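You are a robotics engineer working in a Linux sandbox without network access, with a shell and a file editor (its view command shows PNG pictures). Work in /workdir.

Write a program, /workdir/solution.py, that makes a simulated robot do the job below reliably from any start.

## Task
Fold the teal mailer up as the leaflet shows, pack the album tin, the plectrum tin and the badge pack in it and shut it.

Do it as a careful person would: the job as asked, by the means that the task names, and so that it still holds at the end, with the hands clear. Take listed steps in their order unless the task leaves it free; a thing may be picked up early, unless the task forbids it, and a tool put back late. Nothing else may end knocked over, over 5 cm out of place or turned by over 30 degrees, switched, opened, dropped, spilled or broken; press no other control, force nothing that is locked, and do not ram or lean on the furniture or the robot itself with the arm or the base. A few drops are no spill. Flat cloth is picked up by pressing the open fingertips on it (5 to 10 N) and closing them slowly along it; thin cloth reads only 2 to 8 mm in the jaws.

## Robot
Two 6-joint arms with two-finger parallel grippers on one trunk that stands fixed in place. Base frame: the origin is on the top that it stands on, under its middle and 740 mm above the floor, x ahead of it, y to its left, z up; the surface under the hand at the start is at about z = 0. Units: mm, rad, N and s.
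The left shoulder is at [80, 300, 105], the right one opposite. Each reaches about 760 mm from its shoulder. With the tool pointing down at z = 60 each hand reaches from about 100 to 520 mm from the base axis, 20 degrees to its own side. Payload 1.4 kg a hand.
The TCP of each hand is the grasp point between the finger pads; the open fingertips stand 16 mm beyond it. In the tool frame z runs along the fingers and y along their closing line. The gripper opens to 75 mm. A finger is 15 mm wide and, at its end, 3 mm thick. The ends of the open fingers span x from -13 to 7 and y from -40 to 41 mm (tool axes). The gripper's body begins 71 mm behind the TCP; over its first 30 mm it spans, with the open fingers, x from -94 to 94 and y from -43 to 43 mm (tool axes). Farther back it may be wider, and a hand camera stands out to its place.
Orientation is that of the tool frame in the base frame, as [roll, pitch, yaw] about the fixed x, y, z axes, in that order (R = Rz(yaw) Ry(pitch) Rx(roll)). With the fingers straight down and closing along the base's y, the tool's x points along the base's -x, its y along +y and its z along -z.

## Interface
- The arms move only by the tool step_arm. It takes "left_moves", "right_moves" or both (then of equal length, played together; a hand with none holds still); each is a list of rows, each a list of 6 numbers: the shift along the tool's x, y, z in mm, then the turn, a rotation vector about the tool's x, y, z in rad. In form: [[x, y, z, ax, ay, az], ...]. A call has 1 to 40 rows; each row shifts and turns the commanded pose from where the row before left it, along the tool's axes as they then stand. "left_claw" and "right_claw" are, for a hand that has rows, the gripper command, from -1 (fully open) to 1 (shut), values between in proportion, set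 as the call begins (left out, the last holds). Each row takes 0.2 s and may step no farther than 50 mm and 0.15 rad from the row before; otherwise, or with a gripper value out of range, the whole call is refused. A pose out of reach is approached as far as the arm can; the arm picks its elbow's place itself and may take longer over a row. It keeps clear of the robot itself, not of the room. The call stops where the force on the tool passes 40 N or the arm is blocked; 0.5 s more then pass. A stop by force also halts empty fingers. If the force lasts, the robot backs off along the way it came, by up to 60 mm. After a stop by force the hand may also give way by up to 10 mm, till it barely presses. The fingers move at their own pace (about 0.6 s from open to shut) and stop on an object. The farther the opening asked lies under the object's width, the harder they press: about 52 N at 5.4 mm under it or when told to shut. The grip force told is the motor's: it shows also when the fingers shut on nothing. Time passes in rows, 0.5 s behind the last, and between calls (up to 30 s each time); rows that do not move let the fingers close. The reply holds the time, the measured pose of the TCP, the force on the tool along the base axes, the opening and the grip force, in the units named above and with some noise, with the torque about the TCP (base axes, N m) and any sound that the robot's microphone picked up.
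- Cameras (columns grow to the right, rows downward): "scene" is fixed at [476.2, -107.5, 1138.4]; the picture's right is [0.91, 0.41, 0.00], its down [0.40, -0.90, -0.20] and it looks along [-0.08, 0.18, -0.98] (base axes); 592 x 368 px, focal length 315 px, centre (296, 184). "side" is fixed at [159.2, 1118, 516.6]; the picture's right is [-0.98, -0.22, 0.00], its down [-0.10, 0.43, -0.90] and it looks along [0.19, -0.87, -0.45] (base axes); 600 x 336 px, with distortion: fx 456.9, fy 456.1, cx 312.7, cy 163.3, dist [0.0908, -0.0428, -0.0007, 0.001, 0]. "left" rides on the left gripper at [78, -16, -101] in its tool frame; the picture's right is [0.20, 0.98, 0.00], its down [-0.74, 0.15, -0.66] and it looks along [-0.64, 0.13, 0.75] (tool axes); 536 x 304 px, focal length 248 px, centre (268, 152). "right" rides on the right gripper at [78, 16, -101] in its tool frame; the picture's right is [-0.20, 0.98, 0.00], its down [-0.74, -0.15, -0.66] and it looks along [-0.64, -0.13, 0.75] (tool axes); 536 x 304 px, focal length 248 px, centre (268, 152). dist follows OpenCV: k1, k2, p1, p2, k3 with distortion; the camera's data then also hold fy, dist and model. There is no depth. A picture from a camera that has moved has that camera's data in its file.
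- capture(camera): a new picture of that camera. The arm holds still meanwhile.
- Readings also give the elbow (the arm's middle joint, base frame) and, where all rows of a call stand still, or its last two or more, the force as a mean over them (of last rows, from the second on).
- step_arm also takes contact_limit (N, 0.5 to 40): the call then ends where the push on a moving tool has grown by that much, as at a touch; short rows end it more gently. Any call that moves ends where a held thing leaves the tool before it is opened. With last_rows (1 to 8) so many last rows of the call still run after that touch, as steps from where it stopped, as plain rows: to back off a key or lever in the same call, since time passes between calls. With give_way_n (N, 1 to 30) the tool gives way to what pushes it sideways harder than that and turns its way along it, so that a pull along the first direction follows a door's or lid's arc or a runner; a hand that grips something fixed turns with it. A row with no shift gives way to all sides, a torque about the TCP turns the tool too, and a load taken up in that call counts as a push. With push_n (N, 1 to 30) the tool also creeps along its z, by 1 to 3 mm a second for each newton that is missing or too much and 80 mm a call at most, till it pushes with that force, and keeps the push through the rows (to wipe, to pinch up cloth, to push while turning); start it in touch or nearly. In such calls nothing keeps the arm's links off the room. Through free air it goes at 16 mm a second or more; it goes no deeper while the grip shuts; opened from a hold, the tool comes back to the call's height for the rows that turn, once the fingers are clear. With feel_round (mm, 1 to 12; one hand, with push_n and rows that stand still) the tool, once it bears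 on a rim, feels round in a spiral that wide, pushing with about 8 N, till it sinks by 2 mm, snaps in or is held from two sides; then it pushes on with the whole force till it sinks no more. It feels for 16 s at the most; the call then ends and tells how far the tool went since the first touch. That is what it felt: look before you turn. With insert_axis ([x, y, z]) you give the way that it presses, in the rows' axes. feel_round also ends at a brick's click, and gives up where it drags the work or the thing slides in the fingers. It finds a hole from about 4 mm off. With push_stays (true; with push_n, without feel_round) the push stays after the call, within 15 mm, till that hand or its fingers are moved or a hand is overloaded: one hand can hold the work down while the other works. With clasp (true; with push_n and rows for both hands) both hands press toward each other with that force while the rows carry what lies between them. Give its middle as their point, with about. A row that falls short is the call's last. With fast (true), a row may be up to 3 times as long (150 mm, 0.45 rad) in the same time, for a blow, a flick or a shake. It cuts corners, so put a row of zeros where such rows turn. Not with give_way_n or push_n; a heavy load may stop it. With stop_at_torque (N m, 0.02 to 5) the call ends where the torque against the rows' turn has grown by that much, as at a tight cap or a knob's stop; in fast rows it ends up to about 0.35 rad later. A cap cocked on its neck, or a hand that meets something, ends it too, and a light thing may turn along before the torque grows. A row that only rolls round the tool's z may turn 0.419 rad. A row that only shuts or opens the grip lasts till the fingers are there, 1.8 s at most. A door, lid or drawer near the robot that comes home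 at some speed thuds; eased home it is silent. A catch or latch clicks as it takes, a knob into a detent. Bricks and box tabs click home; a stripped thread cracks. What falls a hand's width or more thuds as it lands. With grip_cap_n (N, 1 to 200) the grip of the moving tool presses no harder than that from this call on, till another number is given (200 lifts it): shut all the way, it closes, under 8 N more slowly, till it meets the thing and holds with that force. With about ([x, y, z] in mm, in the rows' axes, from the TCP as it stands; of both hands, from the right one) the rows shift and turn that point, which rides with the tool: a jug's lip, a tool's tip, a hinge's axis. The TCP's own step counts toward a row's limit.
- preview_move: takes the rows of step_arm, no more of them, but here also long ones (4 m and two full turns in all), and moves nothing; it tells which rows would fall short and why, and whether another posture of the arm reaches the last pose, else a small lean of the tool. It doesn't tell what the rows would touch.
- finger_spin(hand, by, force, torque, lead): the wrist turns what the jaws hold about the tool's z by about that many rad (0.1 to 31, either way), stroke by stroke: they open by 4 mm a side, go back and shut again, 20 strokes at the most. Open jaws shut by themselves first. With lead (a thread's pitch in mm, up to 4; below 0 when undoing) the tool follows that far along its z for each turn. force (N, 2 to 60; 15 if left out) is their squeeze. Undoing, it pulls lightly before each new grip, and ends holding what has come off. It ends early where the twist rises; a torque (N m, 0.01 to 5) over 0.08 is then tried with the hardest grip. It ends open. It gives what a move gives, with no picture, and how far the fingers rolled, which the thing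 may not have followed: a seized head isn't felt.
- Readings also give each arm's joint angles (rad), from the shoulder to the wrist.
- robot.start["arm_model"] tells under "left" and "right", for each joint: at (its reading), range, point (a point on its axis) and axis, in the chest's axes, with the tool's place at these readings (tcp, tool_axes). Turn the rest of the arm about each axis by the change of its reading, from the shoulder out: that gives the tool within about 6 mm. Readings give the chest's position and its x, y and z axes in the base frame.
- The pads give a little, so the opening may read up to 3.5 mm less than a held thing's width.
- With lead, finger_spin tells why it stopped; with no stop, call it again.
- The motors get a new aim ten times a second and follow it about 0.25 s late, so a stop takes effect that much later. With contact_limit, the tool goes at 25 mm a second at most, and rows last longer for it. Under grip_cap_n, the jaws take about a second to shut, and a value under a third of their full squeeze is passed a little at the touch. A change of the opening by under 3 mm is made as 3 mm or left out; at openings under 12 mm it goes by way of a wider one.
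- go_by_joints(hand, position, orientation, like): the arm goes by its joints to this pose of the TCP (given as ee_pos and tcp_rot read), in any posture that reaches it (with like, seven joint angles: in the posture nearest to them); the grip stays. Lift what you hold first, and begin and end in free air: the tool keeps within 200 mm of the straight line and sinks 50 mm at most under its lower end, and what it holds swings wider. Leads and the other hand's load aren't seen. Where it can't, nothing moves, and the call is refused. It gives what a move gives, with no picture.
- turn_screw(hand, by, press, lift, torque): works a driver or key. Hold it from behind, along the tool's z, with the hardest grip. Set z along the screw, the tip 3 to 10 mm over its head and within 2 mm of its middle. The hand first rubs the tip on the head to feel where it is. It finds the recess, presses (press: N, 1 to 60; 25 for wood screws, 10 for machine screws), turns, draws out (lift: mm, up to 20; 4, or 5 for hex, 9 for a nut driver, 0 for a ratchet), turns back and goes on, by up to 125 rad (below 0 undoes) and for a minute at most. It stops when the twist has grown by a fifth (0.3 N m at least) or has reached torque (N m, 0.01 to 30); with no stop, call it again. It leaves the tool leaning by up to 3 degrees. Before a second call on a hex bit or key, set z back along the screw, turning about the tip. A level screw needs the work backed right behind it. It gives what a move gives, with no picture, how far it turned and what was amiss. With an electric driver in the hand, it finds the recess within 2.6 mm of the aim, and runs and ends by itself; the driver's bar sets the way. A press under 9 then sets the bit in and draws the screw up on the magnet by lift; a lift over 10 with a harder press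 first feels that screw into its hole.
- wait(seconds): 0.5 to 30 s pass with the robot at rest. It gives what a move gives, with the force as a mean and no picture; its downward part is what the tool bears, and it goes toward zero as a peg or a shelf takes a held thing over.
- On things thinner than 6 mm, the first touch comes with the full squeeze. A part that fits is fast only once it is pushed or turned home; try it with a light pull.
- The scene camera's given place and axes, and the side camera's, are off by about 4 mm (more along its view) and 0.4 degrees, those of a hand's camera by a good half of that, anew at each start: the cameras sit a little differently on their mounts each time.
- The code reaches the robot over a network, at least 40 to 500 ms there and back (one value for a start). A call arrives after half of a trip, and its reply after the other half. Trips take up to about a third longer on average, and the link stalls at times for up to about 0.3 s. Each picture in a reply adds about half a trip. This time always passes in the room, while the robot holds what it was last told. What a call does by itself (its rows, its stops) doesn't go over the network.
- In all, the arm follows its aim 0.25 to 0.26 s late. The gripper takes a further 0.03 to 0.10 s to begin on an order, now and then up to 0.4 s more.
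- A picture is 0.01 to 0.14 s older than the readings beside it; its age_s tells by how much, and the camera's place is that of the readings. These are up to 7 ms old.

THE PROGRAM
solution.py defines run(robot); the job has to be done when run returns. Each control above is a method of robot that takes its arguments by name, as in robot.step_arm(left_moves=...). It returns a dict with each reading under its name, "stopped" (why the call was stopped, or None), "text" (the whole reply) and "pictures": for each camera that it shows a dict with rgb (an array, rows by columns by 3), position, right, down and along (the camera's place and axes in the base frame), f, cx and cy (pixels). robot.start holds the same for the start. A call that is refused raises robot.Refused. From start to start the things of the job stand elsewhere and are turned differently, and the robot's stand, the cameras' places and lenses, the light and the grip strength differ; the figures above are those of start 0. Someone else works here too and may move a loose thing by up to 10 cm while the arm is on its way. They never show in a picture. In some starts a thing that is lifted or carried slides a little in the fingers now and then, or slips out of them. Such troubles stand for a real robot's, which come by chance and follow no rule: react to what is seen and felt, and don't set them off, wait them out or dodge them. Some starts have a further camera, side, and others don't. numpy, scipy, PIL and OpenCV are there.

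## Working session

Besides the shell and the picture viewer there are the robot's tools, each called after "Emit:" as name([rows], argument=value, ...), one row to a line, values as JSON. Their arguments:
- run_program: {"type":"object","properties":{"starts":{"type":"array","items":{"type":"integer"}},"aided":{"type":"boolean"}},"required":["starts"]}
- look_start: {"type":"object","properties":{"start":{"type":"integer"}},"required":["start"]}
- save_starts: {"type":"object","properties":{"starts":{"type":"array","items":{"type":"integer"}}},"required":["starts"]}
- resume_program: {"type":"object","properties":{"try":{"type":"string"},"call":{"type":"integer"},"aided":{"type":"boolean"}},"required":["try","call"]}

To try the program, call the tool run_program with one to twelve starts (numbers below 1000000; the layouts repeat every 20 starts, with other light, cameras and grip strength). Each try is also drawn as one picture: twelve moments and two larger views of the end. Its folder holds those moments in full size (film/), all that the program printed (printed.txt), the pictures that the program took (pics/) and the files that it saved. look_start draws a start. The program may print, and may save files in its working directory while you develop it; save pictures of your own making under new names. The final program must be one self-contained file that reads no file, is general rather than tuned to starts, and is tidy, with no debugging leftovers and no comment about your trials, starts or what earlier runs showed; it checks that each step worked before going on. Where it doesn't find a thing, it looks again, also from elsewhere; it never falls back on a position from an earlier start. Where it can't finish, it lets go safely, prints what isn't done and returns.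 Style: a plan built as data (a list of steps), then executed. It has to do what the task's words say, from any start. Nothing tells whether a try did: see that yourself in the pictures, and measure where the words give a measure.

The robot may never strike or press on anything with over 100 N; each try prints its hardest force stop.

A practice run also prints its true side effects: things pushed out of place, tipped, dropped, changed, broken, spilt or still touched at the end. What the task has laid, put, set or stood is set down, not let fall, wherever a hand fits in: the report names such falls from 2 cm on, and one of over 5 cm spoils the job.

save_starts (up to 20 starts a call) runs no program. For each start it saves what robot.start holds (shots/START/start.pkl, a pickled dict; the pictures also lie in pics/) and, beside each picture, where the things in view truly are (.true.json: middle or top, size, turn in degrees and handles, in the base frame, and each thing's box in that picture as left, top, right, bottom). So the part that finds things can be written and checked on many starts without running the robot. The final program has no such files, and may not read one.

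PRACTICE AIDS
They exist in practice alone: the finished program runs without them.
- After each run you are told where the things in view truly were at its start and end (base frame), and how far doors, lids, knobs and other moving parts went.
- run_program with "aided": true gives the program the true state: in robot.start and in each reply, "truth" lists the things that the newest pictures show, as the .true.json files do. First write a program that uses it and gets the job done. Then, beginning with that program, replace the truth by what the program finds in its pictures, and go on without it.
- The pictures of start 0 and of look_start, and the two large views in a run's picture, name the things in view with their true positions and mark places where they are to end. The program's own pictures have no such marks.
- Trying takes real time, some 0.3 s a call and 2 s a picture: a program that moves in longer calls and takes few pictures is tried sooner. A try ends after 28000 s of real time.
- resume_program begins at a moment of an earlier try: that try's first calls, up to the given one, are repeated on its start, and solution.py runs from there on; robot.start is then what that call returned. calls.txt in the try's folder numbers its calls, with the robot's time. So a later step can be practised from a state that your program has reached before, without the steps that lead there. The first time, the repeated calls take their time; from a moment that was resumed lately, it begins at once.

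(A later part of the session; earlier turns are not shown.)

```bash
cd /workdir; cat src/f_steps.py
```

```text
# ---------------------------------------------------------------- getting ready

HUB = vec(0, 52, 0)            # the middle of the flat mailer, in its own frame
ROW = -420                     # the things wait in a row so far to the right
LEANS = (15, 25, 3, -10)       # of the hand that takes a thing up
TCP = np.zeros(3)


def require(condition, complaint):
    if not condition:
        raise Trouble(complaint)


def find_mailer(rig):
    for hand in HANDS:
        rig.go_home(hand)
    for out in (None, 215, 330):
        for hand in HANDS if out else ():
            rig.travel(hand, Aim(vec(out, -560 * SIDE[hand], 130), upright(180 - 55 * SIDE[hand], 15)))
        view = rig.picture('scene')
        rig.belief.search(view, 260, 180)
        if rig.belief.absorb([view], None):
            rig.items = {name: item for name in KINDS if (item := spot(view, name))}
            return
    raise Trouble('the mailer is not to be seen')


def calibrate(rig, pictures):
    """Each hand pictures the flat mailer from several sides, which shows how its readings are off."""
    for hand in HANDS:
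        fitted = 0
        for _ in range(pictures):
            origin, R = rig.frame()
            rig.vantage(hand, origin + R @ HUB + (*rig.dice.uniform(-90, 90, 2), 0), Belief.PARTS[hand], 45)
            rig.belief.loosen(0)
            fitted += rig.belief.absorb([rig.picture(hand)], None) or rig.glance(hand)
        rig.go_home(hand)
        require(fitted >= pictures - 1, f'the {hand} camera does not make out the mailer')


def survey(rig):
    """Looks for the table's far edge, where a wall may begin, unless the scene camera has shown it."""
    for y in (-250, -120):
        if rig.far is None:
            rig.travel('right', Aim(vec(440, y, 190), upright(180, 40)))
            rig.bound(rig.picture('right'))
    rig.far = rig.far or SHORT_TABLE


# ---------------------------------------------------------------- handling the three things

def in_box(rig, item):
    return rig.angle('front') > 60 and (np.abs(rig.local(item.centre)[:2]) < (80, 50)).all()


def stack_height(rig):
    return CARD + THICK * len(rig.packed)


def sight(rig, view, name):
    """Notes where the view shows a thing: on the table, or fallen into the box."""
    item = spot(view, name)
    if item and in_box(rig, item):
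        item = spot(view, name, stack_height(rig))
    if item:
        rig.items[name] = item
    return item


def locate(rig, name):
    """Finds a thing: from above, else with the right hand's camera from one place after another."""
    for place in (None, (230, -400, 180), (400, -400, 180), (400, -180, 180), (250, -180, 180), (250, -230, -100),
                  (300, 0, 200)):
        if place:
            x, y, bearing = place
            tall = max(abs(rig.angle('back')), abs(rig.angle('front'))) > 20
            rig.travel('right', Aim(vec(x, min(y, -260) if tall else y, 130), upright(bearing, 10)), OPEN)
        for camera in ('right', 'scene') if place else ('scene',):
            if item := sight(rig, rig.picture(camera), name):
                return item
    raise Trouble(f'the {name} is not to be seen')


def best_grasp(rig, item, leans):
    """The grasp across the thing that is best reached and leaves most room: (worth, aim, opening)."""
    opening, grasps = min(item.kind.width + 20, OPEN), []
    clearance, arm = rig.room('right', opening, without=item.name, table=False), rig.belief.arm('right')
    for camera, lean, shift in itertools.product((item.yaw, item.yaw + 180), leans, (0, -14, 14)):
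        aim = Aim(item.centre + rz(camera) @ vec(-shift - lean / 5, 0, -4), upright(camera, lean))
        q, miss = arm.posture(aim.place, aim.axes, TIP)
        above, miss_above = arm.solve(aim.place + 70 * Z, aim.axes, q, point=TIP)
        worth = min(clearance(q), clearance(above), 6) + 60 * min(arm.margin(q), arm.margin(above), .15) - miss - miss_above
        grasps.append((worth - abs(shift) / 8 - abs(lean - leans[0]) / 15, aim, opening))
    return max(grasps, key=lambda grasp: grasp[0])


def raised(aim, height):
    return aim._replace(place=aim.place + height * Z)


def draw_near(rig, item):
    """Hooks the fingertips behind a thing that lies out of reach and draws it toward the arm."""
    base = rig.hands['right'].arm.base
    way = unit((item.centre - base) * (1, 1, 0))
    behind_it = ((item.corners() - base) @ way).max() + 22
    bearing = np.degrees(np.arctan2(way[1], way[0]))
    axes = leaning(way, np.clip((behind_it - 440) / 4.7, 15, 46), bearing + 90)
    rig.travel('right', Aim(base + way * behind_it + 50 * Z, axes), 0)
    rig.move('right', [Aim(base + way * far + height * Z, axes) for far, height in (
        (behind_it, 4), (behind_it - 130, 4), (behind_it - 110, 60))])


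def take_aim(rig, name, leans):
    """Brings the open hand over a thing on the table, and looks at it closely. Returns the grasp and its opening."""
    hand, item = rig.hands['right'], locate(rig, name)
    for _ in range(6):
        worth, aim, _ = best_grasp(rig, item, leans)
        if worth < 2 and apart(item.centre, hand.arm.base) > 400:
            draw_near(rig, item)
            item = locate(rig, name)
            continue
        rig.travel('right', raised(aim, 70), OPEN)
        view = rig.picture('right')
        seen = {each: sight(rig, view, each) for each in KINDS if each not in rig.packed}
        item = seen[name] or (item if in_box(rig, item) else locate(rig, name))
        _, aim, opening = best_grasp(rig, item, leans)
        axes = rig.belief.arm('right').pose(hand.q)[1]
        if apart(rig.tip('right'), aim.place + 70 * Z) < 30 and np.linalg.norm(rotvec(axes.T @ aim.axes)) < .35:
            return aim, opening
    raise Trouble(f'the {name} does not stay put')


def holds(rig, name):
    return -6 < rig.width('right') - KINDS[name].width < 3


def pick(rig, name, leans):
    """Takes a thing up. Returns where it lay."""
    hand = rig.hands['right']
    for _ in range(3):
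        aim, opening = take_aim(rig, name, leans)
        rig.move('right', [raised(aim, 40), aim], opening=opening)
        if rig.tip('right')[2] < aim.place[2] + 6:
            rig.grip('right', 0)
            if holds(rig, name):
                break
            rig.grip('right', opening)
        rig.move('right', [raised(aim, 70)])
    else:
        raise Trouble(f'the {name} does not get between the fingers')
    item, (p, R) = rig.items.pop(name), rig.belief.arm('right').pose(hand.read_joints(rig.readings))
    centre, axes = (item.centre - p) @ R * (1, 0, 1), R.T @ rz(np.degrees(np.arctan2(aim.axes[1, 0], aim.axes[0, 0])))
    balls = [(*(centre + axes @ (x * (item.kind.length - 16), y * (item.kind.width - 16), 0)), 10)
             for x in np.linspace(-.5, .5, 5) for y in (-.5, 0, .5)]
    hand.item, hand.opening = Held(name, centre, axes, np.array(balls)), item.kind.width
    rig.move('right', [raised(aim, 42)])
    return item


def still_held(rig):
    name = rig.hands['right'].item.name
    if not holds(rig, name):
        raise Slip(f'the {name} slipped out of the fingers')


def set_down(rig, aims):
    """Lowers the held thing through the aims, and lets go once it is down."""
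    held = rig.hands['right'].item
    still_held(rig)
    rig.move('right', aims, step=12)
    still_held(rig)
    require(rig.tip('right', held.centre)[2] < aims[-1].place[2] + 12, f'the {held.name} has caught on something')
    rig.grip('right', KINDS[held.name].width + 12)
    rig.hands['right'].item = None


def put_in_row(rig):
    """Sets the held thing down at the far end of the row, or else where the row leaves most room."""
    held = rig.hands['right'].item
    others = Solids([item.slab() for item in rig.items.values()] + rig.fixtures)

    def gap(place):
        corners = Item(held.name, place, 0).corners()
        return min(others.distance(np.linspace(corners, corners[::-1], 5).reshape(-1, 3)).min(), 18)
    places = [vec(x, y, THICK / 2 + 1) for y in (ROW, ROW - 25, ROW + 20) for x in np.arange(min(490, rig.far - 120), 225, -10)]
    aim = Aim(max(places, key=gap), rz(180) @ held.axes.T, held.centre)
    rig.travel('right', raised(aim, 38))
    set_down(rig, [raised(aim, 12), aim])
    rig.move('right', [raised(aim, 60)], step=25)
    sight(rig, rig.picture('right'), held.name) or locate(rig, held.name)


def clear_table(rig):
    """Lays the things in a row at the right, where the mailer won't sweep."""
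    for name in KINDS:
        if name not in rig.items:
            locate(rig, name)
    for _ in range(len(KINDS) + 3):
        astray = [item for item in rig.items.values() if item.centre[1] > ROW + 30]
        if not astray:
            return
        pick(rig, max(astray, key=lambda item: best_grasp(rig, item, LEANS)[0]).name, LEANS)
        put_in_row(rig)
    raise Trouble('the things are still in the way')


def pack(rig, name):
    """Sets a thing down in the middle of the box, on those that are in it already."""
    if name in rig.packed:
        return
    rig.inspect('right', slip=1)
    item = pick(rig, name, (25,))
    held, height = rig.hands['right'].item, stack_height(rig) + THICK / 2

    def over(y, z):
        return (0, y, z), rz(-90) @ held.axes.T, held.centre
    if not in_box(rig, item):
        rig.approach('right', None, *over(-32, 120))
    set_down(rig, [rig.at(*over(y, z)) for y, z in ((-8, 95), (1, 70), (2, height + 14), (2, height))])
    rig.packed.append(name)
    rig.move('right', [rig.at(*over(y, z)) for y, z in ((1, 70), (-8, 95), (-40, 120))])


# ---------------------------------------------------------------- sliding the flat mailer

# Pairs of places on the flat mailer's outline for two fingertips, each as (x, y, and the way out of it), after
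# how unsure the hold is: inner corners cage the mailer, plain edges hold it by friction.
CLASPS = [(doubt, [(vec(s * x, y, 0), unit([s * out_x, out_y, 0])) for x, y, out_x, out_y in pair[::order]])
          for doubt, *pair in ((0, (148, 59, 1, 1), (-148, -59, -1, -1)), (0, (81, 241, .8, .6), (-148, -59, -1, -1)),
                               (60, (50, 313, 0, 1), (50, -131.5, 0, -1)), (60, (249, 10, 1, 0), (-249, 10, -1, 0)))
          for s in (1, -1) for order in (1, -1)]


def workplace(rig):
    """Where the middle of the flat mailer can turn clear of the trunk, the leaflet and the wall."""
    return vec(min(342, rig.far - 250), -55, 0)


def course(rig, point, turn):
    """The way of a point of the mailer as it goes to the workplace with this turn.
    Where the trunk is in the way, it goes ahead first and sideways later."""
    origin, R = rig.frame()
    hub, goal, card = origin + R @ HUB, workplace(rig), Solids(rig.belief.mailer().slabs)
    shares = np.linspace(0, 1, max(3, int(abs(turn) / 5), int(apart(hub, goal) / 12)) + 1)
    shifts = max(((goal - hub) * shares[:, None] ** (1, lag, 1) for lag in (1, 2, 3, 5)),
                 key=lambda shifts: min(card.distance(-shifts).min(), 50))
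    return hub + shifts + [rz(turn * share) @ R @ (point - HUB) for share in shares]


def attitude(rig, hand, way, pushing):
    """How awkward it is to push along a way on the table, and the hand's axes for it. The hand leans out when far,
    and so that the fingers' slanted side does not ride up on the card; if need be it turns its camera aside."""
    arm, clearance = rig.belief.arm(hand), rig.room(hand, 0, table=False)
    reach, middle = apart(way, arm.base), unit((way[len(way) // 2] - arm.base) * (1, 1, 0))
    lean = min(14 + 13 * middle @ unit(pushing[len(way) // 2]), np.interp(reach.min(), [160, 280], [2, 27]))
    best = np.inf, None
    for aside in (0, 35, -35, 70, -70):
        cost = abs(aside) / 7 + max(reach.max() - 450, 0) / 2
        if cost < best[0]:
            camera = np.degrees(np.arctan2(middle[1], middle[0])) + 180 + SIDE[hand] * aside
            axes = leaning(middle, max(lean, (reach.max() - 395) / 4.5), camera)
            found = [arm.posture(place, axes, TIP) for place in way[[0, len(way) // 2, -1]]]
            cost += max(10 * miss + np.interp(clearance(q), [-2, 4, 14], [500, 100, 0]) + 500 * max(.2 - arm.margin(q), 0)
                        for q, miss in found)
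            best = min(best, (cost, axes), key=lambda choice: choice[0])
    return best


def plan_stroke(rig, turns, failed):
    """The clasp, the turn and the hands' axes that gain most for the least strain."""
    best = np.inf, None
    for turn, (doubt, clasp) in itertools.product(sorted(turns, key=abs, reverse=True), CLASPS):
        ways = [course(rig, corner + 20 * out, turn) for corner, out in clasp]
        cost, axes = doubt - abs(turn) + 2 * max(110 - (ways[0] - ways[1])[:, 1].min(), 0), {}
        cost += 40 * sum(each is clasp for each in failed)
        for hand, way, other in zip(HANDS, ways, ways[::-1]):
            if cost < min(best[0], 400):
                strain, axes[hand] = attitude(rig, hand, way, other - way)
                cost += strain
        if cost < min(best[0], 400):
            best = cost, (clasp, turn, axes)
    require(best[1], 'the hands cannot get at the mailer')
    return best[1]


def stroke(rig, clasp, turn, axes):
    """Cages the mailer between two fingertips that bear lightly on the table, and slides it."""
    origin, R = rig.frame()
    outside, inside = ({hand: course(rig, corner + gap * out, turn) for hand, (corner, out) in zip(HANDS, clasp)}
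                       for gap in (24, 6))
    for hand in HANDS:
        rig.travel(hand, Aim(outside[hand][0] + 35 * Z, axes[hand]), 0)
    rig.inspect('left', slip=1)
    if apart(rig.frame()[0], origin) > 8:
        return

    def both(aims, **options):
        rig.move_both({hand: [Aim(place, axes[hand], TIP, push) for place, push in aims(hand)] for hand in HANDS}, **options)

    def caging(hand, squeeze=4):
        """Places on the table, with the push that presses, squeezes and overcomes the tip's friction.
        A finger that squeezes away from its arm's base tends to rise, so it presses harder."""
        way, steps = inside[hand] + table[hand], np.diff(inside[hand], axis=0, prepend=inside[hand][:1])
        gaps, base = map(unit, inside[OTHER[hand]] - inside[hand]), rig.hands[hand].arm.base
        return [(place, squeeze * gap + 3 * step / max(np.linalg.norm(step), 4) - (4 + 2.5 * max(gap @ unit(place - base), 0)) * Z)
                for place, gap, step in zip(way, gaps, steps)]
    with contextlib.suppress(Bump):
        both(lambda hand: [(outside[hand][0] - 4 * Z, TCP)], step=5)
    table = {hand: (rig.tip(hand)[2] - .5) * Z for hand in HANDS}
    with contextlib.suppress(Bump):
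        both(lambda hand: [caging(hand, 0)[0], caging(hand)[0]], step=8)
        both(lambda hand: caging(hand)[1:], step=40, rest=1)
    reached = {hand: apart(inside[hand], rig.tip(hand)).argmin() for hand in HANDS}
    both(lambda hand: [(outside[hand][reached[hand]] + table[hand] + height * Z, TCP) for height in (2, 50)], step=15)
    hubs, index = course(rig, HUB, turn), max(reached.values())
< truncated lines 318-496 >
...= rig.belief.arm(hand).pose(rig.hands[hand].q)
    aims = [Aim(origin + (goal - origin) * f + rz(turn * f) @ (place - origin) + 2 * Z, rz(turn * f) @ axes, TCP)
            for f in np.linspace(0, 1, max(2, int(abs(turn) / 6), int(apart(goal, origin) / 15)) + 1)]
    rig.move(hand, aims + [raised(aims[-1], -2)], step=30, rest=1)
    rig.belief.lay(goal, yaw, 6)
    rig.inspect(OTHER[hand], also={'front': (55, 100), 'back': (60, 105)})


def turn_box(rig, slack=1):
    """Turns the box so that its front is toward the robot and a hand can work at each side, clear of the leaflet."""
    goal = vec(320, np.interp(rig.far, [600, 680], [-42, -20]), 0)
    for _ in range(4):
        yaw = wrap(rig.belief.mean[5])
        if abs(yaw + 90) < 3 + 2 * slack and apart(rig.frame()[0], goal) < 12 * slack:
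            return
        if yaw > -40:
            pinch_front(rig, 'right', -20, 180, 10)
            carry(rig, 'right', vec(320, -30, 0), -55)
        else:
            hold_front(rig, 'right')
            carry(rig, 'right', goal, -90)
    raise Trouble('the box does not turn with the hand')


# ---------------------------------------------------------------- ears and side walls

# Fingertip paths at the right side (x, y, z, down, back, roll); they are mirrored for the left.
EAR_PATHS = {
    'back ear': ([(185, 115, 65, 40, 12, -20), (122, 105, 26, 40, 12, -20), (133, 52, 24, 40, 12, -20),
                  (120, 29, 24, 40, 12, -20), (95, 22, 27, 40, 24, -20), (73, 33, 29, 40, 36, -20),
                  (62, 47, 28, 40, 36, -20), (58, 57, 26, 40, 36, -20), (56, 64, 25, 40, 36, -20)],
                 [(62, 25, 45, 40, 36, -20), (80, 10, 95, 40, 30, -20), (150, 0, 110, 40, 20, -20)]),
    'front ear': ([(160, -112, 70, 40, -15, 80), (122, -102, 40, 40, -15, 80), (133, -54, 36, 40, -15, 80),
                   (120, -31, 36, 40, -15, 80), (95, -22, 37, 40, -15, 80), (73, -28, 37, 40, -15, 80),
                   (62, -41, 36, 40, -24, 80), (58, -52, 36, 40, -24, 80), (56, -60, 36, 40, -24, 80)],
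                  [(62, -25, 50, 40, -20, 80), (80, -10, 100, 40, -15, 80), (150, 0, 110, 40, -15, 80)])}


def sweep_finger(rig, hand, path):
    there, back = ([((SIDE[hand] * x, y, z), inward(hand, *angles)) for x, y, z, *angles in leg] for leg in path)
    rig.approach(hand, 0, *there[0])
    rig.move(hand, [rig.at(*pose) for pose in there], step=12, rest=1)
    rig.move(hand, [rig.at(*pose) for pose in back])


def fold_ear(rig, hand, ear):
    """Sweeps an ear round until it lies against its own wall; it springs back to about a right angle."""
    crease = f'{hand} {ear}'
    for _ in range(3):
        if rig.angle(crease) < 72:
            hold_front(rig, OTHER[hand])
            sweep_finger(rig, hand, EAR_PATHS[ear])
            rig.belief.expect({crease: 83})
            rig.inspect(hand, {crease: (-50, 110)}, also={'back': (55, 105)})
    require(rig.angle(crease) >= 72, f'the {crease} does not stay in')


def square_up(rig, hand):
    """Sets front and back wall just short of upright: the side wall has to pass over their ears, but between
    the two of them and in front of the wing."""
    holder, best = OTHER[hand], 86.5
    hold_front(rig, holder)
    for _ in range(6):
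        rig.inspect(hand, {'front': (60, 100), 'back': (55, 105)})
        if abs(rig.angle('front') - best) > 2.5:
            swing(rig, holder, (0, -59, 1.5), X, rig.angle('front') - best)
            rig.belief.expect({'front': best})
        elif abs(rig.angle('back') - best) > 2.7:
            nudge_back(rig, hand, best)
        else:
            return


def nudge_back(rig, hand, angle):
    """Tilts the back wall to this angle by pushing on the wing, from behind or from the front."""
    def on_wing(back):
        R, t = rig.belief.mailer().folded({'back': back}).frames[hand + ' wing']
        return rig.local(R @ (SIDE[hand] * 128, 198, 0) + t)[1:]
    (y0, z0), (y1, z1) = on_wing(rig.angle('back')), on_wing(angle)
    way, slant0, slant1 = (1, 20, 10) if angle > rig.angle('back') else (-1, 35, 35)
    there = [(x, y0 + 26 * way, z0, 35, slant0, 0) for x in (190, 130)] + [(128, y1 + 6 * way, z1, 35, slant1, 0)]
    sweep_finger(rig, hand, (there, [(x, y1 + 34 * way, z1, 35, slant1, 0) for x in (128, 200)]))
    rig.belief.expect({'back': angle})


def roll_wall(rig, hand):
    """Raises a side wall and rolls it over the ears and down inside, with the open hand astride it."""
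    side, holder = SIDE[hand], OTHER[hand]

    def pose(x, z, tilt, opening=0, forward=10, push=(0, 0)):
        """For the outer fingertip."""
        return (side * x, -12, z), ry(side * tilt) @ upright(-90, forward), (0, side * opening / 2, 16), (side * push[0], 0, push[1])

    def go(poses, step=12, **options):
        rig.move(hand, [rig.at(*each) for each in poses], step, **options)

    def under(angle):
        return 98.3 + 128 * cs(angle)[0] + 4 * cs(angle)[1], 1.5 + 128 * cs(angle)[1] - 4 * cs(angle)[0]

    def over(angle):
        return 95 - 52 * cs(angle)[1] + 4 * cs(angle)[0], 74.5 + 52 * cs(angle)[0] + 4 * cs(angle)[1]
    rig.approach(hand, 0, *pose(275, 45, 55))
    go([pose(272, 12, 55)])
    swing(rig, holder, (-side * 98, 0, 0), Y, -side * 7)
    go([pose(228, 12, 55), pose(*under(12), 55)])
    swing(rig, holder, (-side * 98, 0, 0), Y, side * 7)
    go([pose(*under(angle), 55) for angle in (22, 35)])
    go([pose(*under(35), 55, OPEN)], opening=OPEN)
    go([pose(*under(angle), 45, OPEN) for angle in (50, 65, 80, 90, 98)], 14)
    go([pose(*over(angle), tilt, OPEN, 28, -2 * np.array(cs(angle))) for angle, tilt in ((30, 38), (50, 28), (70, 18), (90, 8))])
    go([pose(x, z, 0, OPEN, 28, (1, -3)) for x, z in ((44, 65), (45, 52), (49, 38), (56, 25))], 10)


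def latch(rig, hand):
    """Pinches the rolled wall flat, then draws it down with a light grip until both tabs click into the floor.
    By turns, the grip is eased under a steady push, and the push is raised under a fresh, light grip."""
    def go(z, force=0, step=10, **options):
        rig.move(hand, [rig.at((SIDE[hand] * 95, -12, z), upright(-90, 28), push=-force * Z)], step, **options)
    own = rig.hands[hand]
    own.clicks, own.pinch = 0, 'side wall'
    for count in range(6):
        go(32, opening=0, cap=35 if count else 200, rest=4)
        if count % 2:
            rig.grip(hand, 15)
            rig.grip(hand, 0, cap=8, rows=6)
        for force, cap in ((16, 8), (24, 8), (28, 8)) if count % 2 else ((22, 30), (22, 20), (22, 13), (22, 8)):
            if own.clicks < 2 and rig.tip(hand)[2] > 12:
                go(27, force, 5, cap=cap, rest=2, lead=False)
        place, axes = rig.belief.arm(hand).pose(own.read_joints(rig.readings))
        rig.move(hand, [Aim(place + 3 * Z, axes, TCP)], step=10)
        if own.clicks >= 2:
            break
        rig.grip(hand, 15)
        go(32)
    rig.grip(hand, 38, rows=4)
    own.pinch = None
    go(105, step=20)


def fold_side(rig, hand):
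    if rig.hands[hand].clicks < 2:
        turn_box(rig, 2)
        for ear in EAR_PATHS:
            fold_ear(rig, hand, ear)
        square_up(rig, hand)
        roll_wall(rig, hand)
        latch(rig, hand)
    latched = {f'{hand} outer': 90, f'{hand} top': 80, f'{hand} inner': 99, f'{hand} front ear': 90, f'{hand} back ear': 90}
    rig.belief.expect(latched, 1)
    if rig.hands[hand].clicks < 2:
        rig.inspect(hand, also={f'{hand} outer': (0, 100), f'{hand} top': (0, 95), f'{hand} inner': (0, 105)})
        raise Trouble(f'the tabs of the {hand} wall did not click')
    rig.belief.fast += latched
    rig.inspect(hand)
    let_go(rig, OTHER[hand])


# ---------------------------------------------------------------- the lid

HANDLE = (-58, 61, 130), inward('left', 15, 0, 90)      # where the left hand pinches the upright lid and its wing


def lid_crease(rig):
    back = rig.angle('back')
    return vec(0, 60.5 + 72.8 * cs(back)[0], 1.5 + 72.8 * cs(back)[1])


def lid_lean(rig):
    return rig.angle('lid') + rig.angle('back') - 90


def on_lid(rig, lean, place, axes, point=TIP, push=TCP):
    """An aim given for the lid standing upright, as it is when the lid leans that far forward."""
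    return rig.at(lid_crease(rig) + rx(lean) @ (vec(*place) - (0, 60.5, 74.3)), rx(lean) @ axes, point, push)


def fold_left_wing(rig):
    """Folds the left wing flat on the lid with the open hand, and keeps the two pinched as a handle."""
    turn_box(rig, 2)
    hold_front(rig, 'right')
    (_, _, z), axes = HANDLE
    finger = (0, -OPEN / 2 * np.sign(axes[1, 1]), 16)

    def at_wing(angle, radius=48):
        return rig.at((-87 - radius * cs(angle)[0], 64 - radius * cs(angle)[1], z), axes, finger)
    rig.approach('left', OPEN, (-178, 95, z), inward('left', 28, 15, 90), finger)
    rig.move('left', [at_wing(-28, 52)] + [at_wing(angle) for angle in (0, 20, 45, 70, 90, 110, 125, 135)], step=14)
    rig.move('left', [on_lid(rig, 0, *HANDLE)], step=30, opening=0, rest=4)
    if not 3.5 < rig.width('left') < 9:
        rig.grip('left', OPEN)
        raise Trouble('the lid and its wing are not between the fingers')
    rig.hands['left'].pinch = 'wing'
    rig.belief.expect({'left wing': 172, 'lid': 90 - rig.angle('back')})
    let_go(rig, 'right')


def fold_right_wing(rig):
    """Pushes the right wing in and holds it there while the left hand lowers the lid far enough to catch it."""
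    def at_wing(angle, lean=0, radius=46):
        place = (87 + radius * cs(angle)[0] + 4 * cs(angle)[1], 64 - radius * cs(angle)[1] + 4 * cs(angle)[0], 134)
        return on_lid(rig, lean, place, rx(-lean) @ inward('right', 30, np.interp(angle, [-25, 90], [0, 15]), 70))

    def handle(lean):
        return on_lid(rig, lean, *HANDLE)
    if lid_lean(rig) > 10:
        tilt_lid(rig, 0, {'left': TCP})
    rig.approach('right', 0, (178, 92, 134), inward('right', 30, 15, 70))
    rig.move('right', [at_wing(-28, 0, 52)] + [at_wing(angle) for angle in (0, 20, 45, 70, 90, 112)], step=14)
    leans = range(5, 41, 5)
    rig.move_both({'left': [handle(lean) for lean in leans], 'right': [at_wing(112, lean) for lean in leans]}, step=25)
    last = at_wing(112, 40)
    rig.move_both({'left': [handle(45)], 'right': [last._replace(place=last.place + rig.frame()[1] @ (70, -10, 25))]}, step=20)
    rig.belief.expect({'right wing': 90, 'lid': 135 - rig.angle('back')})
    rig.inspect('right', {'lid': (20, 65)}, also={'tuck': (-5, 100), 'right wing': (-10, 115)})
    require(rig.angle('right wing') > 75, 'the right wing is not inside the box')


def tilt_lid(rig, lean, pushes):
    """Turns the hands that hold the lid about its crease, each with its push."""
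    pivot, tracks = rig.at(lid_crease(rig), np.eye(3)), {}
    turns = [turned(pivot.axes @ X * np.radians(angle)) for angle in np.linspace(0, lean - lid_lean(rig), 6)[1:]]
    for hand, push in pushes.items():
        place, axes = rig.belief.arm(hand).pose(rig.hands[hand].q)
        tracks[hand] = rig.track(hand, [Aim(pivot.place + T @ (place - pivot.place), T @ axes, TCP, push) for T in turns], 30)
    rig.play(tracks, rest=1)
    rig.belief.expect({'lid': lean + 90 - rig.angle('back')})


def bend_tuck(rig, narrowest):
    """Bends the tuck flap under with one finger of the right hand, and then squeezes it toward the lid."""
    R, lean = rig.frame()[1], lid_lean(rig)
    finger = vec(0, -OPEN / 2 * np.sign(upright(0)[1, 1]), 16)

    def on_tuck(bend, radius):
        c, s = cs(bend)
        return on_lid(rig, lean, (25, 60.5 - radius * s + 2 * c, 189.3 + radius * c + 2 * s), np.eye(3)).place

    def pushing(bend, force):
        slope = lean + bend
        axes = rx(np.interp(slope, [50, 125], [15, 0])) @ upright(0, np.interp(slope, [50, 125], [45, 35]))
        return Aim(on_tuck(bend, 54), R @ axes, finger, R @ vec(0, -cs(slope)[0], -cs(slope)[1]) * force)

    def astride(bend):
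        low, high = on_tuck(bend, 48), on_lid(rig, lean, (25, 62.5, 141.3), np.eye(3)).place
        _, y, z = (high - low) @ R
        return Aim((low + high) / 2, R @ rx(np.degrees(np.arctan2(z, y))) @ upright(0, 35), TIP, -3 * Z)
    rig.travel('right', rig.at((25, -48, 222), rx(15) @ upright(0, 48), finger), OPEN)
    rig.move('right', [pushing(-5, 0)] + [pushing(bend, 4.5) for bend in (10, 30, 50, 65, 82)], step=14)
    for bend, opening in zip((90, 100, 110, 120, 128), np.linspace(71, narrowest, 5)):
        rig.move('right', [astride(bend)], 8, opening=opening, rest=1)


def tuck_in(rig):
    """Both hands lower the lid, the right one with the tuck flap bent under, till its edge is behind the front wall."""
    require(rig.hands['left'].pinch == 'wing', 'the left hand has lost the lid')
    for narrowest in (39, 35, 31, 31):
        if lid_lean(rig) > 50:
            tilt_lid(rig, 43, {'left': TCP})
            rig.inspect('right', {'lid': (20, 65)}, also={'tuck': (20, 115)})
        bend_tuck(rig, narrowest)
        tilt_lid(rig, 67, {'left': TCP, 'right': -3 * Z})
        place, axes = rig.belief.arm('right').pose(rig.hands['right'].q)
        rig.move('right', [Aim(place + 5 * Z, axes, TCP)], opening=62, rest=3)
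        rig.move('right', [Aim(place + rig.frame()[1] @ (32, -14, 52), axes @ ry(12), TCP)], step=20)
        rig.belief.expect({'tuck': 105})
        rig.inspect('right', {'lid': (35, 90)}, 10, also={'tuck': (20, 120)})
        if lid_lean(rig) > 61 and rig.angle('tuck') > 88 and 'tuck' not in rig.belief.misfits():
            return
    raise Trouble('the tuck flap does not go in behind the front wall')


def shut_lid(rig):
    """The right hand takes the lid over from the left one, and presses it home."""
    axes = inward('right', 52, 10, 90)

    def on_top(lean, force=0, above=0):
        return on_lid(rig, lean, (45, 62.5 + above, 162), rx(-lean) @ axes, TIP, -force * Z)
    for force in (16, 22):
        lean = lid_lean(rig)
        rig.travel('right', on_top(lean, above=35), 0)
        rig.move('right', [on_top(lean + 2, 3)], step=10)
        if rig.hands['left'].pinch:
            R, (place, held) = rig.frame()[1] @ rx(lean), rig.belief.arm('left').pose(rig.hands['left'].q)
            rig.move('left', [Aim(place + R @ (0, 4, 0), held, TCP)], opening=24, rest=3)
            rig.move('left', [Aim(place + R @ (-58, 6, 0), turned(R @ Y * .2) @ held, TCP)])
            rig.hands['left'].pinch = None
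            rig.belief.expect({'left wing': 100})
            rig.go_home('left')
        rig.move('right', [on_top(*each) for each in ((max(lean, 78), 5), (88, 6), (90, 11), (90, force))], step=8, rest=1)
        rig.move('right', [on_top(90), on_top(90, above=35), rig.at((140, -20, 150), axes)], step=10)
        rig.belief.expect({'lid': 180 - rig.angle('back'), 'tuck': 89}, 3)
        rig.inspect('right', {'lid': (20, 95)})
        if lid_lean(rig) > 81 and 'lid' not in rig.belief.misfits():
            return
    raise Trouble('the lid does not stay shut')


def clear_hands(rig):
    for hand in HANDS:
        let_go(rig, hand)
        rig.go_home(hand)
```

```bash
cd /workdir; sed -n 315,500p src/f_steps.py
```

```text
    reached = {hand: apart(inside[hand], rig.tip(hand)).argmin() for hand in HANDS}
    both(lambda hand: [(outside[hand][reached[hand]] + table[hand] + height * Z, TCP) for height in (2, 50)], step=15)
    hubs, index = course(rig, HUB, turn), max(reached.values())
    turn *= index / (len(hubs) - 1)
    rig.belief.lay(hubs[index] - rz(turn) @ R @ HUB, rig.belief.mean[5] + turn, 10)
    rig.belief.search(rig.picture('scene'), 90, 36)
    rig.inspect('right')


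def slide(rig):
    """Brings the flat mailer to the workplace, its lid to the left. After a stroke that gained little
    another clasp is preferred, and a rougher fit will do."""
    clasp, failed, before = None, [], np.inf
    for _ in range(14):
        origin, R = rig.frame()
        turn, way = wrap(-rig.belief.mean[5]), apart(origin + R @ HUB, workplace(rig))
        stuck, before = way + 3 * abs(turn) > before - 12, way + 3 * abs(turn)
        if abs(turn) < 6 + 2 * stuck and way < 16 + 8 * stuck:
            return
        failed = failed + [clasp] if way > 50 or stuck else []
        turns = {0} if way > 50 else {turn / np.ceil(max(abs(turn), 1) / most) for most in (62, 46, 31, 20)}
        clasp, turn, axes = plan_stroke(rig, turns, failed)
        try:
            stroke(rig, clasp, turn, axes)
        except Trouble as trouble:
            print(f'Sliding the mailer: {trouble}.')
            recover(rig)
    raise Trouble('the mailer does not follow the fingers')


# ---------------------------------------------------------------- front and back wall

def let_go(rig, hand):
    """Lifts a hand off the card that it holds down or pinches."""
    own = rig.hands[hand]
    if own.pinch or own.load.any():
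        if own.pinch:
            rig.grip(hand, 49)
        own.pinch = None
        place, axes = rig.belief.arm(hand).pose(own.q)
        rig.move(hand, [Aim(place + height * Z, axes, TCP) for height in (3, 60)])


def hold_down(rig, hand, place, axes, force):
    let_go(rig, hand)
    rig.approach(hand, 0, (*place, 40), axes)
    rig.move(hand, [rig.at((*place, 5), axes), rig.at((*place, 3), axes, push=-force * Z)], step=10, lead=False)


def pry(rig, hand, crease, x, tilt):
    """Presses a fingertip on the edge of a flat flap and takes it up by friction, till its crease takes a set."""
    panel, force = PANELS[crease], 13
    hinge, away = panel.crease + x * X, panel.away
    edge = hinge + away * panel.length

    def go(place, push=TCP, share=0, step=10):
        rig.move(hand, [rig.at(place, leaning(-away, tilt - 4 * share, 180), push=push)], step, lead=False)
    rig.approach(hand, 0, edge + 15 * away + 35 * Z, leaning(-away, tilt, 180))
    go(edge + 15 * away - 3 * Z, -5 * Z)
    table = rig.tip(hand)[2] * Z
    go(edge + 3 * away + table, -force * away - 6 * Z)
    go(edge + 3 * away + table + 3 * Z, -force * away + Z, step=3)
    for angle in (8, 14, 20, 26, 33, 42, 50):
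        along, up = away * cs(angle)[0] + Z * cs(angle)[1], Z * cs(angle)[0] - away * cs(angle)[1]
        go(hinge + along * panel.length + 3 * away + table, up * (1.5 + .08 * angle) - force * along, angle / 40, 4)
        if apart(rig.local(rig.tip(hand)), hinge) < panel.length - 17:
            break
    height = rig.tip(hand)[2] + 3
    go(edge + 22 * away + height * Z, step=15)
    rig.belief.expect({crease: 12})
    rig.inspect(hand, {crease: (-2, 30)})


def start_crease(rig, hand, crease, x):
    for tilt in (-3, 2, -7, -3):
        if rig.angle(crease) < 8.5:
            pry(rig, hand, crease, x, tilt)
    require(rig.angle(crease) >= 8.5, f'the edge of the {crease} does not come up')


def lift_tuck(rig):
    """Raises the far edge of the tuck flap a little, so that a finger can get under the lid."""
    if rig.angle('tuck') < 8.5:
        hold_down(rig, 'right', (0, 196), leaning(Y, 35, -170), 17)
        start_crease(rig, 'left', 'tuck', 0)
        let_go(rig, 'right')


def behind(rig, crease, x, axes, angle, radius, force):
    """The fingertip behind a wall that stands at this angle, pushing it on."""
    panel = PANELS[crease]
    along, up = panel.away * cs(angle)[0] + Z * cs(angle)[1], Z * cs(angle)[0] - panel.away * cs(angle)[1]
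    return rig.at(panel.crease + x * X + 1.5 * Z + along * radius - 4 * up, axes, push=up * force)


def fold_front(rig):
    """Folds the front wall well past upright, since it springs back."""
    hold_down(rig, 'left', (-25, 28), leaning(-Y, 25, 170), 19)
    start_crease(rig, 'right', 'front', -25)
    axes = leaning(Y, 45, 180)
    for force in (19, 23, 26):
        rig.approach('right', 0, (-25, -155, 25), axes)
        rig.move('right', [rig.at((-25, -145, 4), axes), rig.at((-25, -119, 4), axes)], step=10)
        arc = [behind(rig, 'front', -25, axes, angle, 58, 4) for angle in (25, 40, 55, 70, 85, 100, 115, 130, 140)]
        rig.move('right', arc, lead=False)
        rig.move('right', [behind(rig, 'front', -25, axes, *press) for press in ((150, 58, 10), (160, 58, force))], 6, lead=False)
        rig.move('right', [rig.at((-25, y, z), axes) for y, z in ((-30, 45), (-70, 75), (-125, 105))])
        rig.belief.expect({'front': 80})
        rig.inspect('right', {'front': (0, 105)}, also={f'{hand} front ear': (-55, 10) for hand in HANDS})
        if rig.angle('front') > 72:
            return let_go(rig, 'left')
        start_crease(rig, 'right', 'front', -25)
    raise Trouble('the front wall does not stay up')


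def fold_back(rig):
    """Carries lid and back wall over on one finger, and presses the crease till the wall stays upright.
    The finger goes in under the lid first and slides outward as it rises, so that only the wall's crease gives."""
    if rig.angle('back') < 8:
        lift_tuck(rig)
    hold_down(rig, 'right', (-160, 15), leaning(X, 25, -90), 18)
    axes = leaning(-Y, 50, 180)

    def push(steps, step):
        rig.move('left', [behind(rig, 'back', -48, axes, *each) for each in steps], step, lead=False)
    for force in (27, 30, 32):
        if rig.angle('back') < 50:
            rig.approach('left', 0, (-48, 340, 35), axes)
            rig.move('left', [rig.at((-48, y, z), axes) for y, z in ((330, 4), (295, 4), (232, 9))], step=12)
            push([(angle, 170 + angle / 8, 1.3) for angle in (8, 16, 25, 35, 45, 55, 65, 80, 100)], 20)
            push([(angle, radius, 240 / radius) for angle, radius in ((95, 150), (92, 100), (90, 60))], 20)
        else:
            rig.approach('left', 0, (-48, 150, 55), axes)
        push([(angle, 58, 4) for angle in (90, 105, 120, 130, 140)], 15)
        push([(150, 58, 12), (155, 58, 20), (150, 58, 8), (155, 58, 20), (158, 58, force - 4)], 8)
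        push([(155, 58, 10), (160, 58, force - 4), (162, 58, force)], 8)
        rig.move('left', [rig.at((-48, y, z), axes) for y, z in ((30, 42), (75, 62), (160, 85))])
        rig.belief.expect({'back': 90, 'left back ear': -25, 'right back ear': -25})
        rig.inspect('left', {'back': (0, 108)}, also={'lid': (-15, 100)} | {f'{hand} back ear': (-55, 10) for hand in HANDS})
        if rig.angle('back') > 88:
            rig.go_home('left')
            return let_go(rig, 'right')
    raise Trouble('the back wall does not stay upright')


# ---------------------------------------------------------------- holding the box by its front wall

def pinch_front(rig, hand, x, camera, forward):
    let_go(rig, hand)

    def grasp(radius):
        angle = rig.angle('front')
        return (x, -59 - radius * cs(angle)[0], 1.5 + radius * cs(angle)[1]), rx(90 - angle) @ upright(camera, forward), TCP
    rig.approach(hand, 49, *grasp(118))
    rig.move(hand, [rig.at(*grasp(100)), rig.at(*grasp(58))])
    rig.grip(hand, 0)
    require(1 < rig.width(hand) < 8, 'the front wall is not between the fingers')
    rig.hands[hand].pinch = (x, camera)
    rig.belief.loosen(3)


def hold_front(rig, hand):
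    """Has this hand, and only this one, hold the front wall at its own side."""
    let_go(rig, OTHER[hand])
    grasp = (55 * SIDE[hand], 90 - 90 * SIDE[hand])
    if rig.hands[hand].pinch != grasp:
        pinch_front(rig, hand, *grasp, 30)


def swing(rig, hand, point, axis, angle):
    """Turns the hand about an axis given in the mailer's frame."""
    place, axes = rig.belief.arm(hand).pose(rig.hands[hand].q)
    pivot = rig.at(point, np.eye(3))
    turn = turned(pivot.axes @ axis * np.radians(angle))
    rig.move(hand, [Aim(pivot.place + turn @ (place - pivot.place), turn @ axes, TCP)], step=6, rest=1)


def carry(rig, hand, goal, yaw):
    """Drags the box by its front wall."""
    rig.go_home(OTHER[hand])
    (origin, _), turn = rig.frame(), wrap(yaw - rig.belief.mean[5])
    place, axes = rig.belief.arm(hand).pose(rig.hands[hand].q)
    aims = [Aim(origin + (goal - origin) * f + rz(turn * f) @ (place - origin) + 2 * Z, rz(turn * f) @ axes, TCP)
            for f in np.linspace(0, 1, max(2, int(abs(turn) / 6), int(apart(goal, origin) / 15)) + 1)]
    rig.move(hand, aims + [raised(aims[-1], -2)], step=30, rest=1)
    rig.belief.lay(goal, yaw, 6)
```

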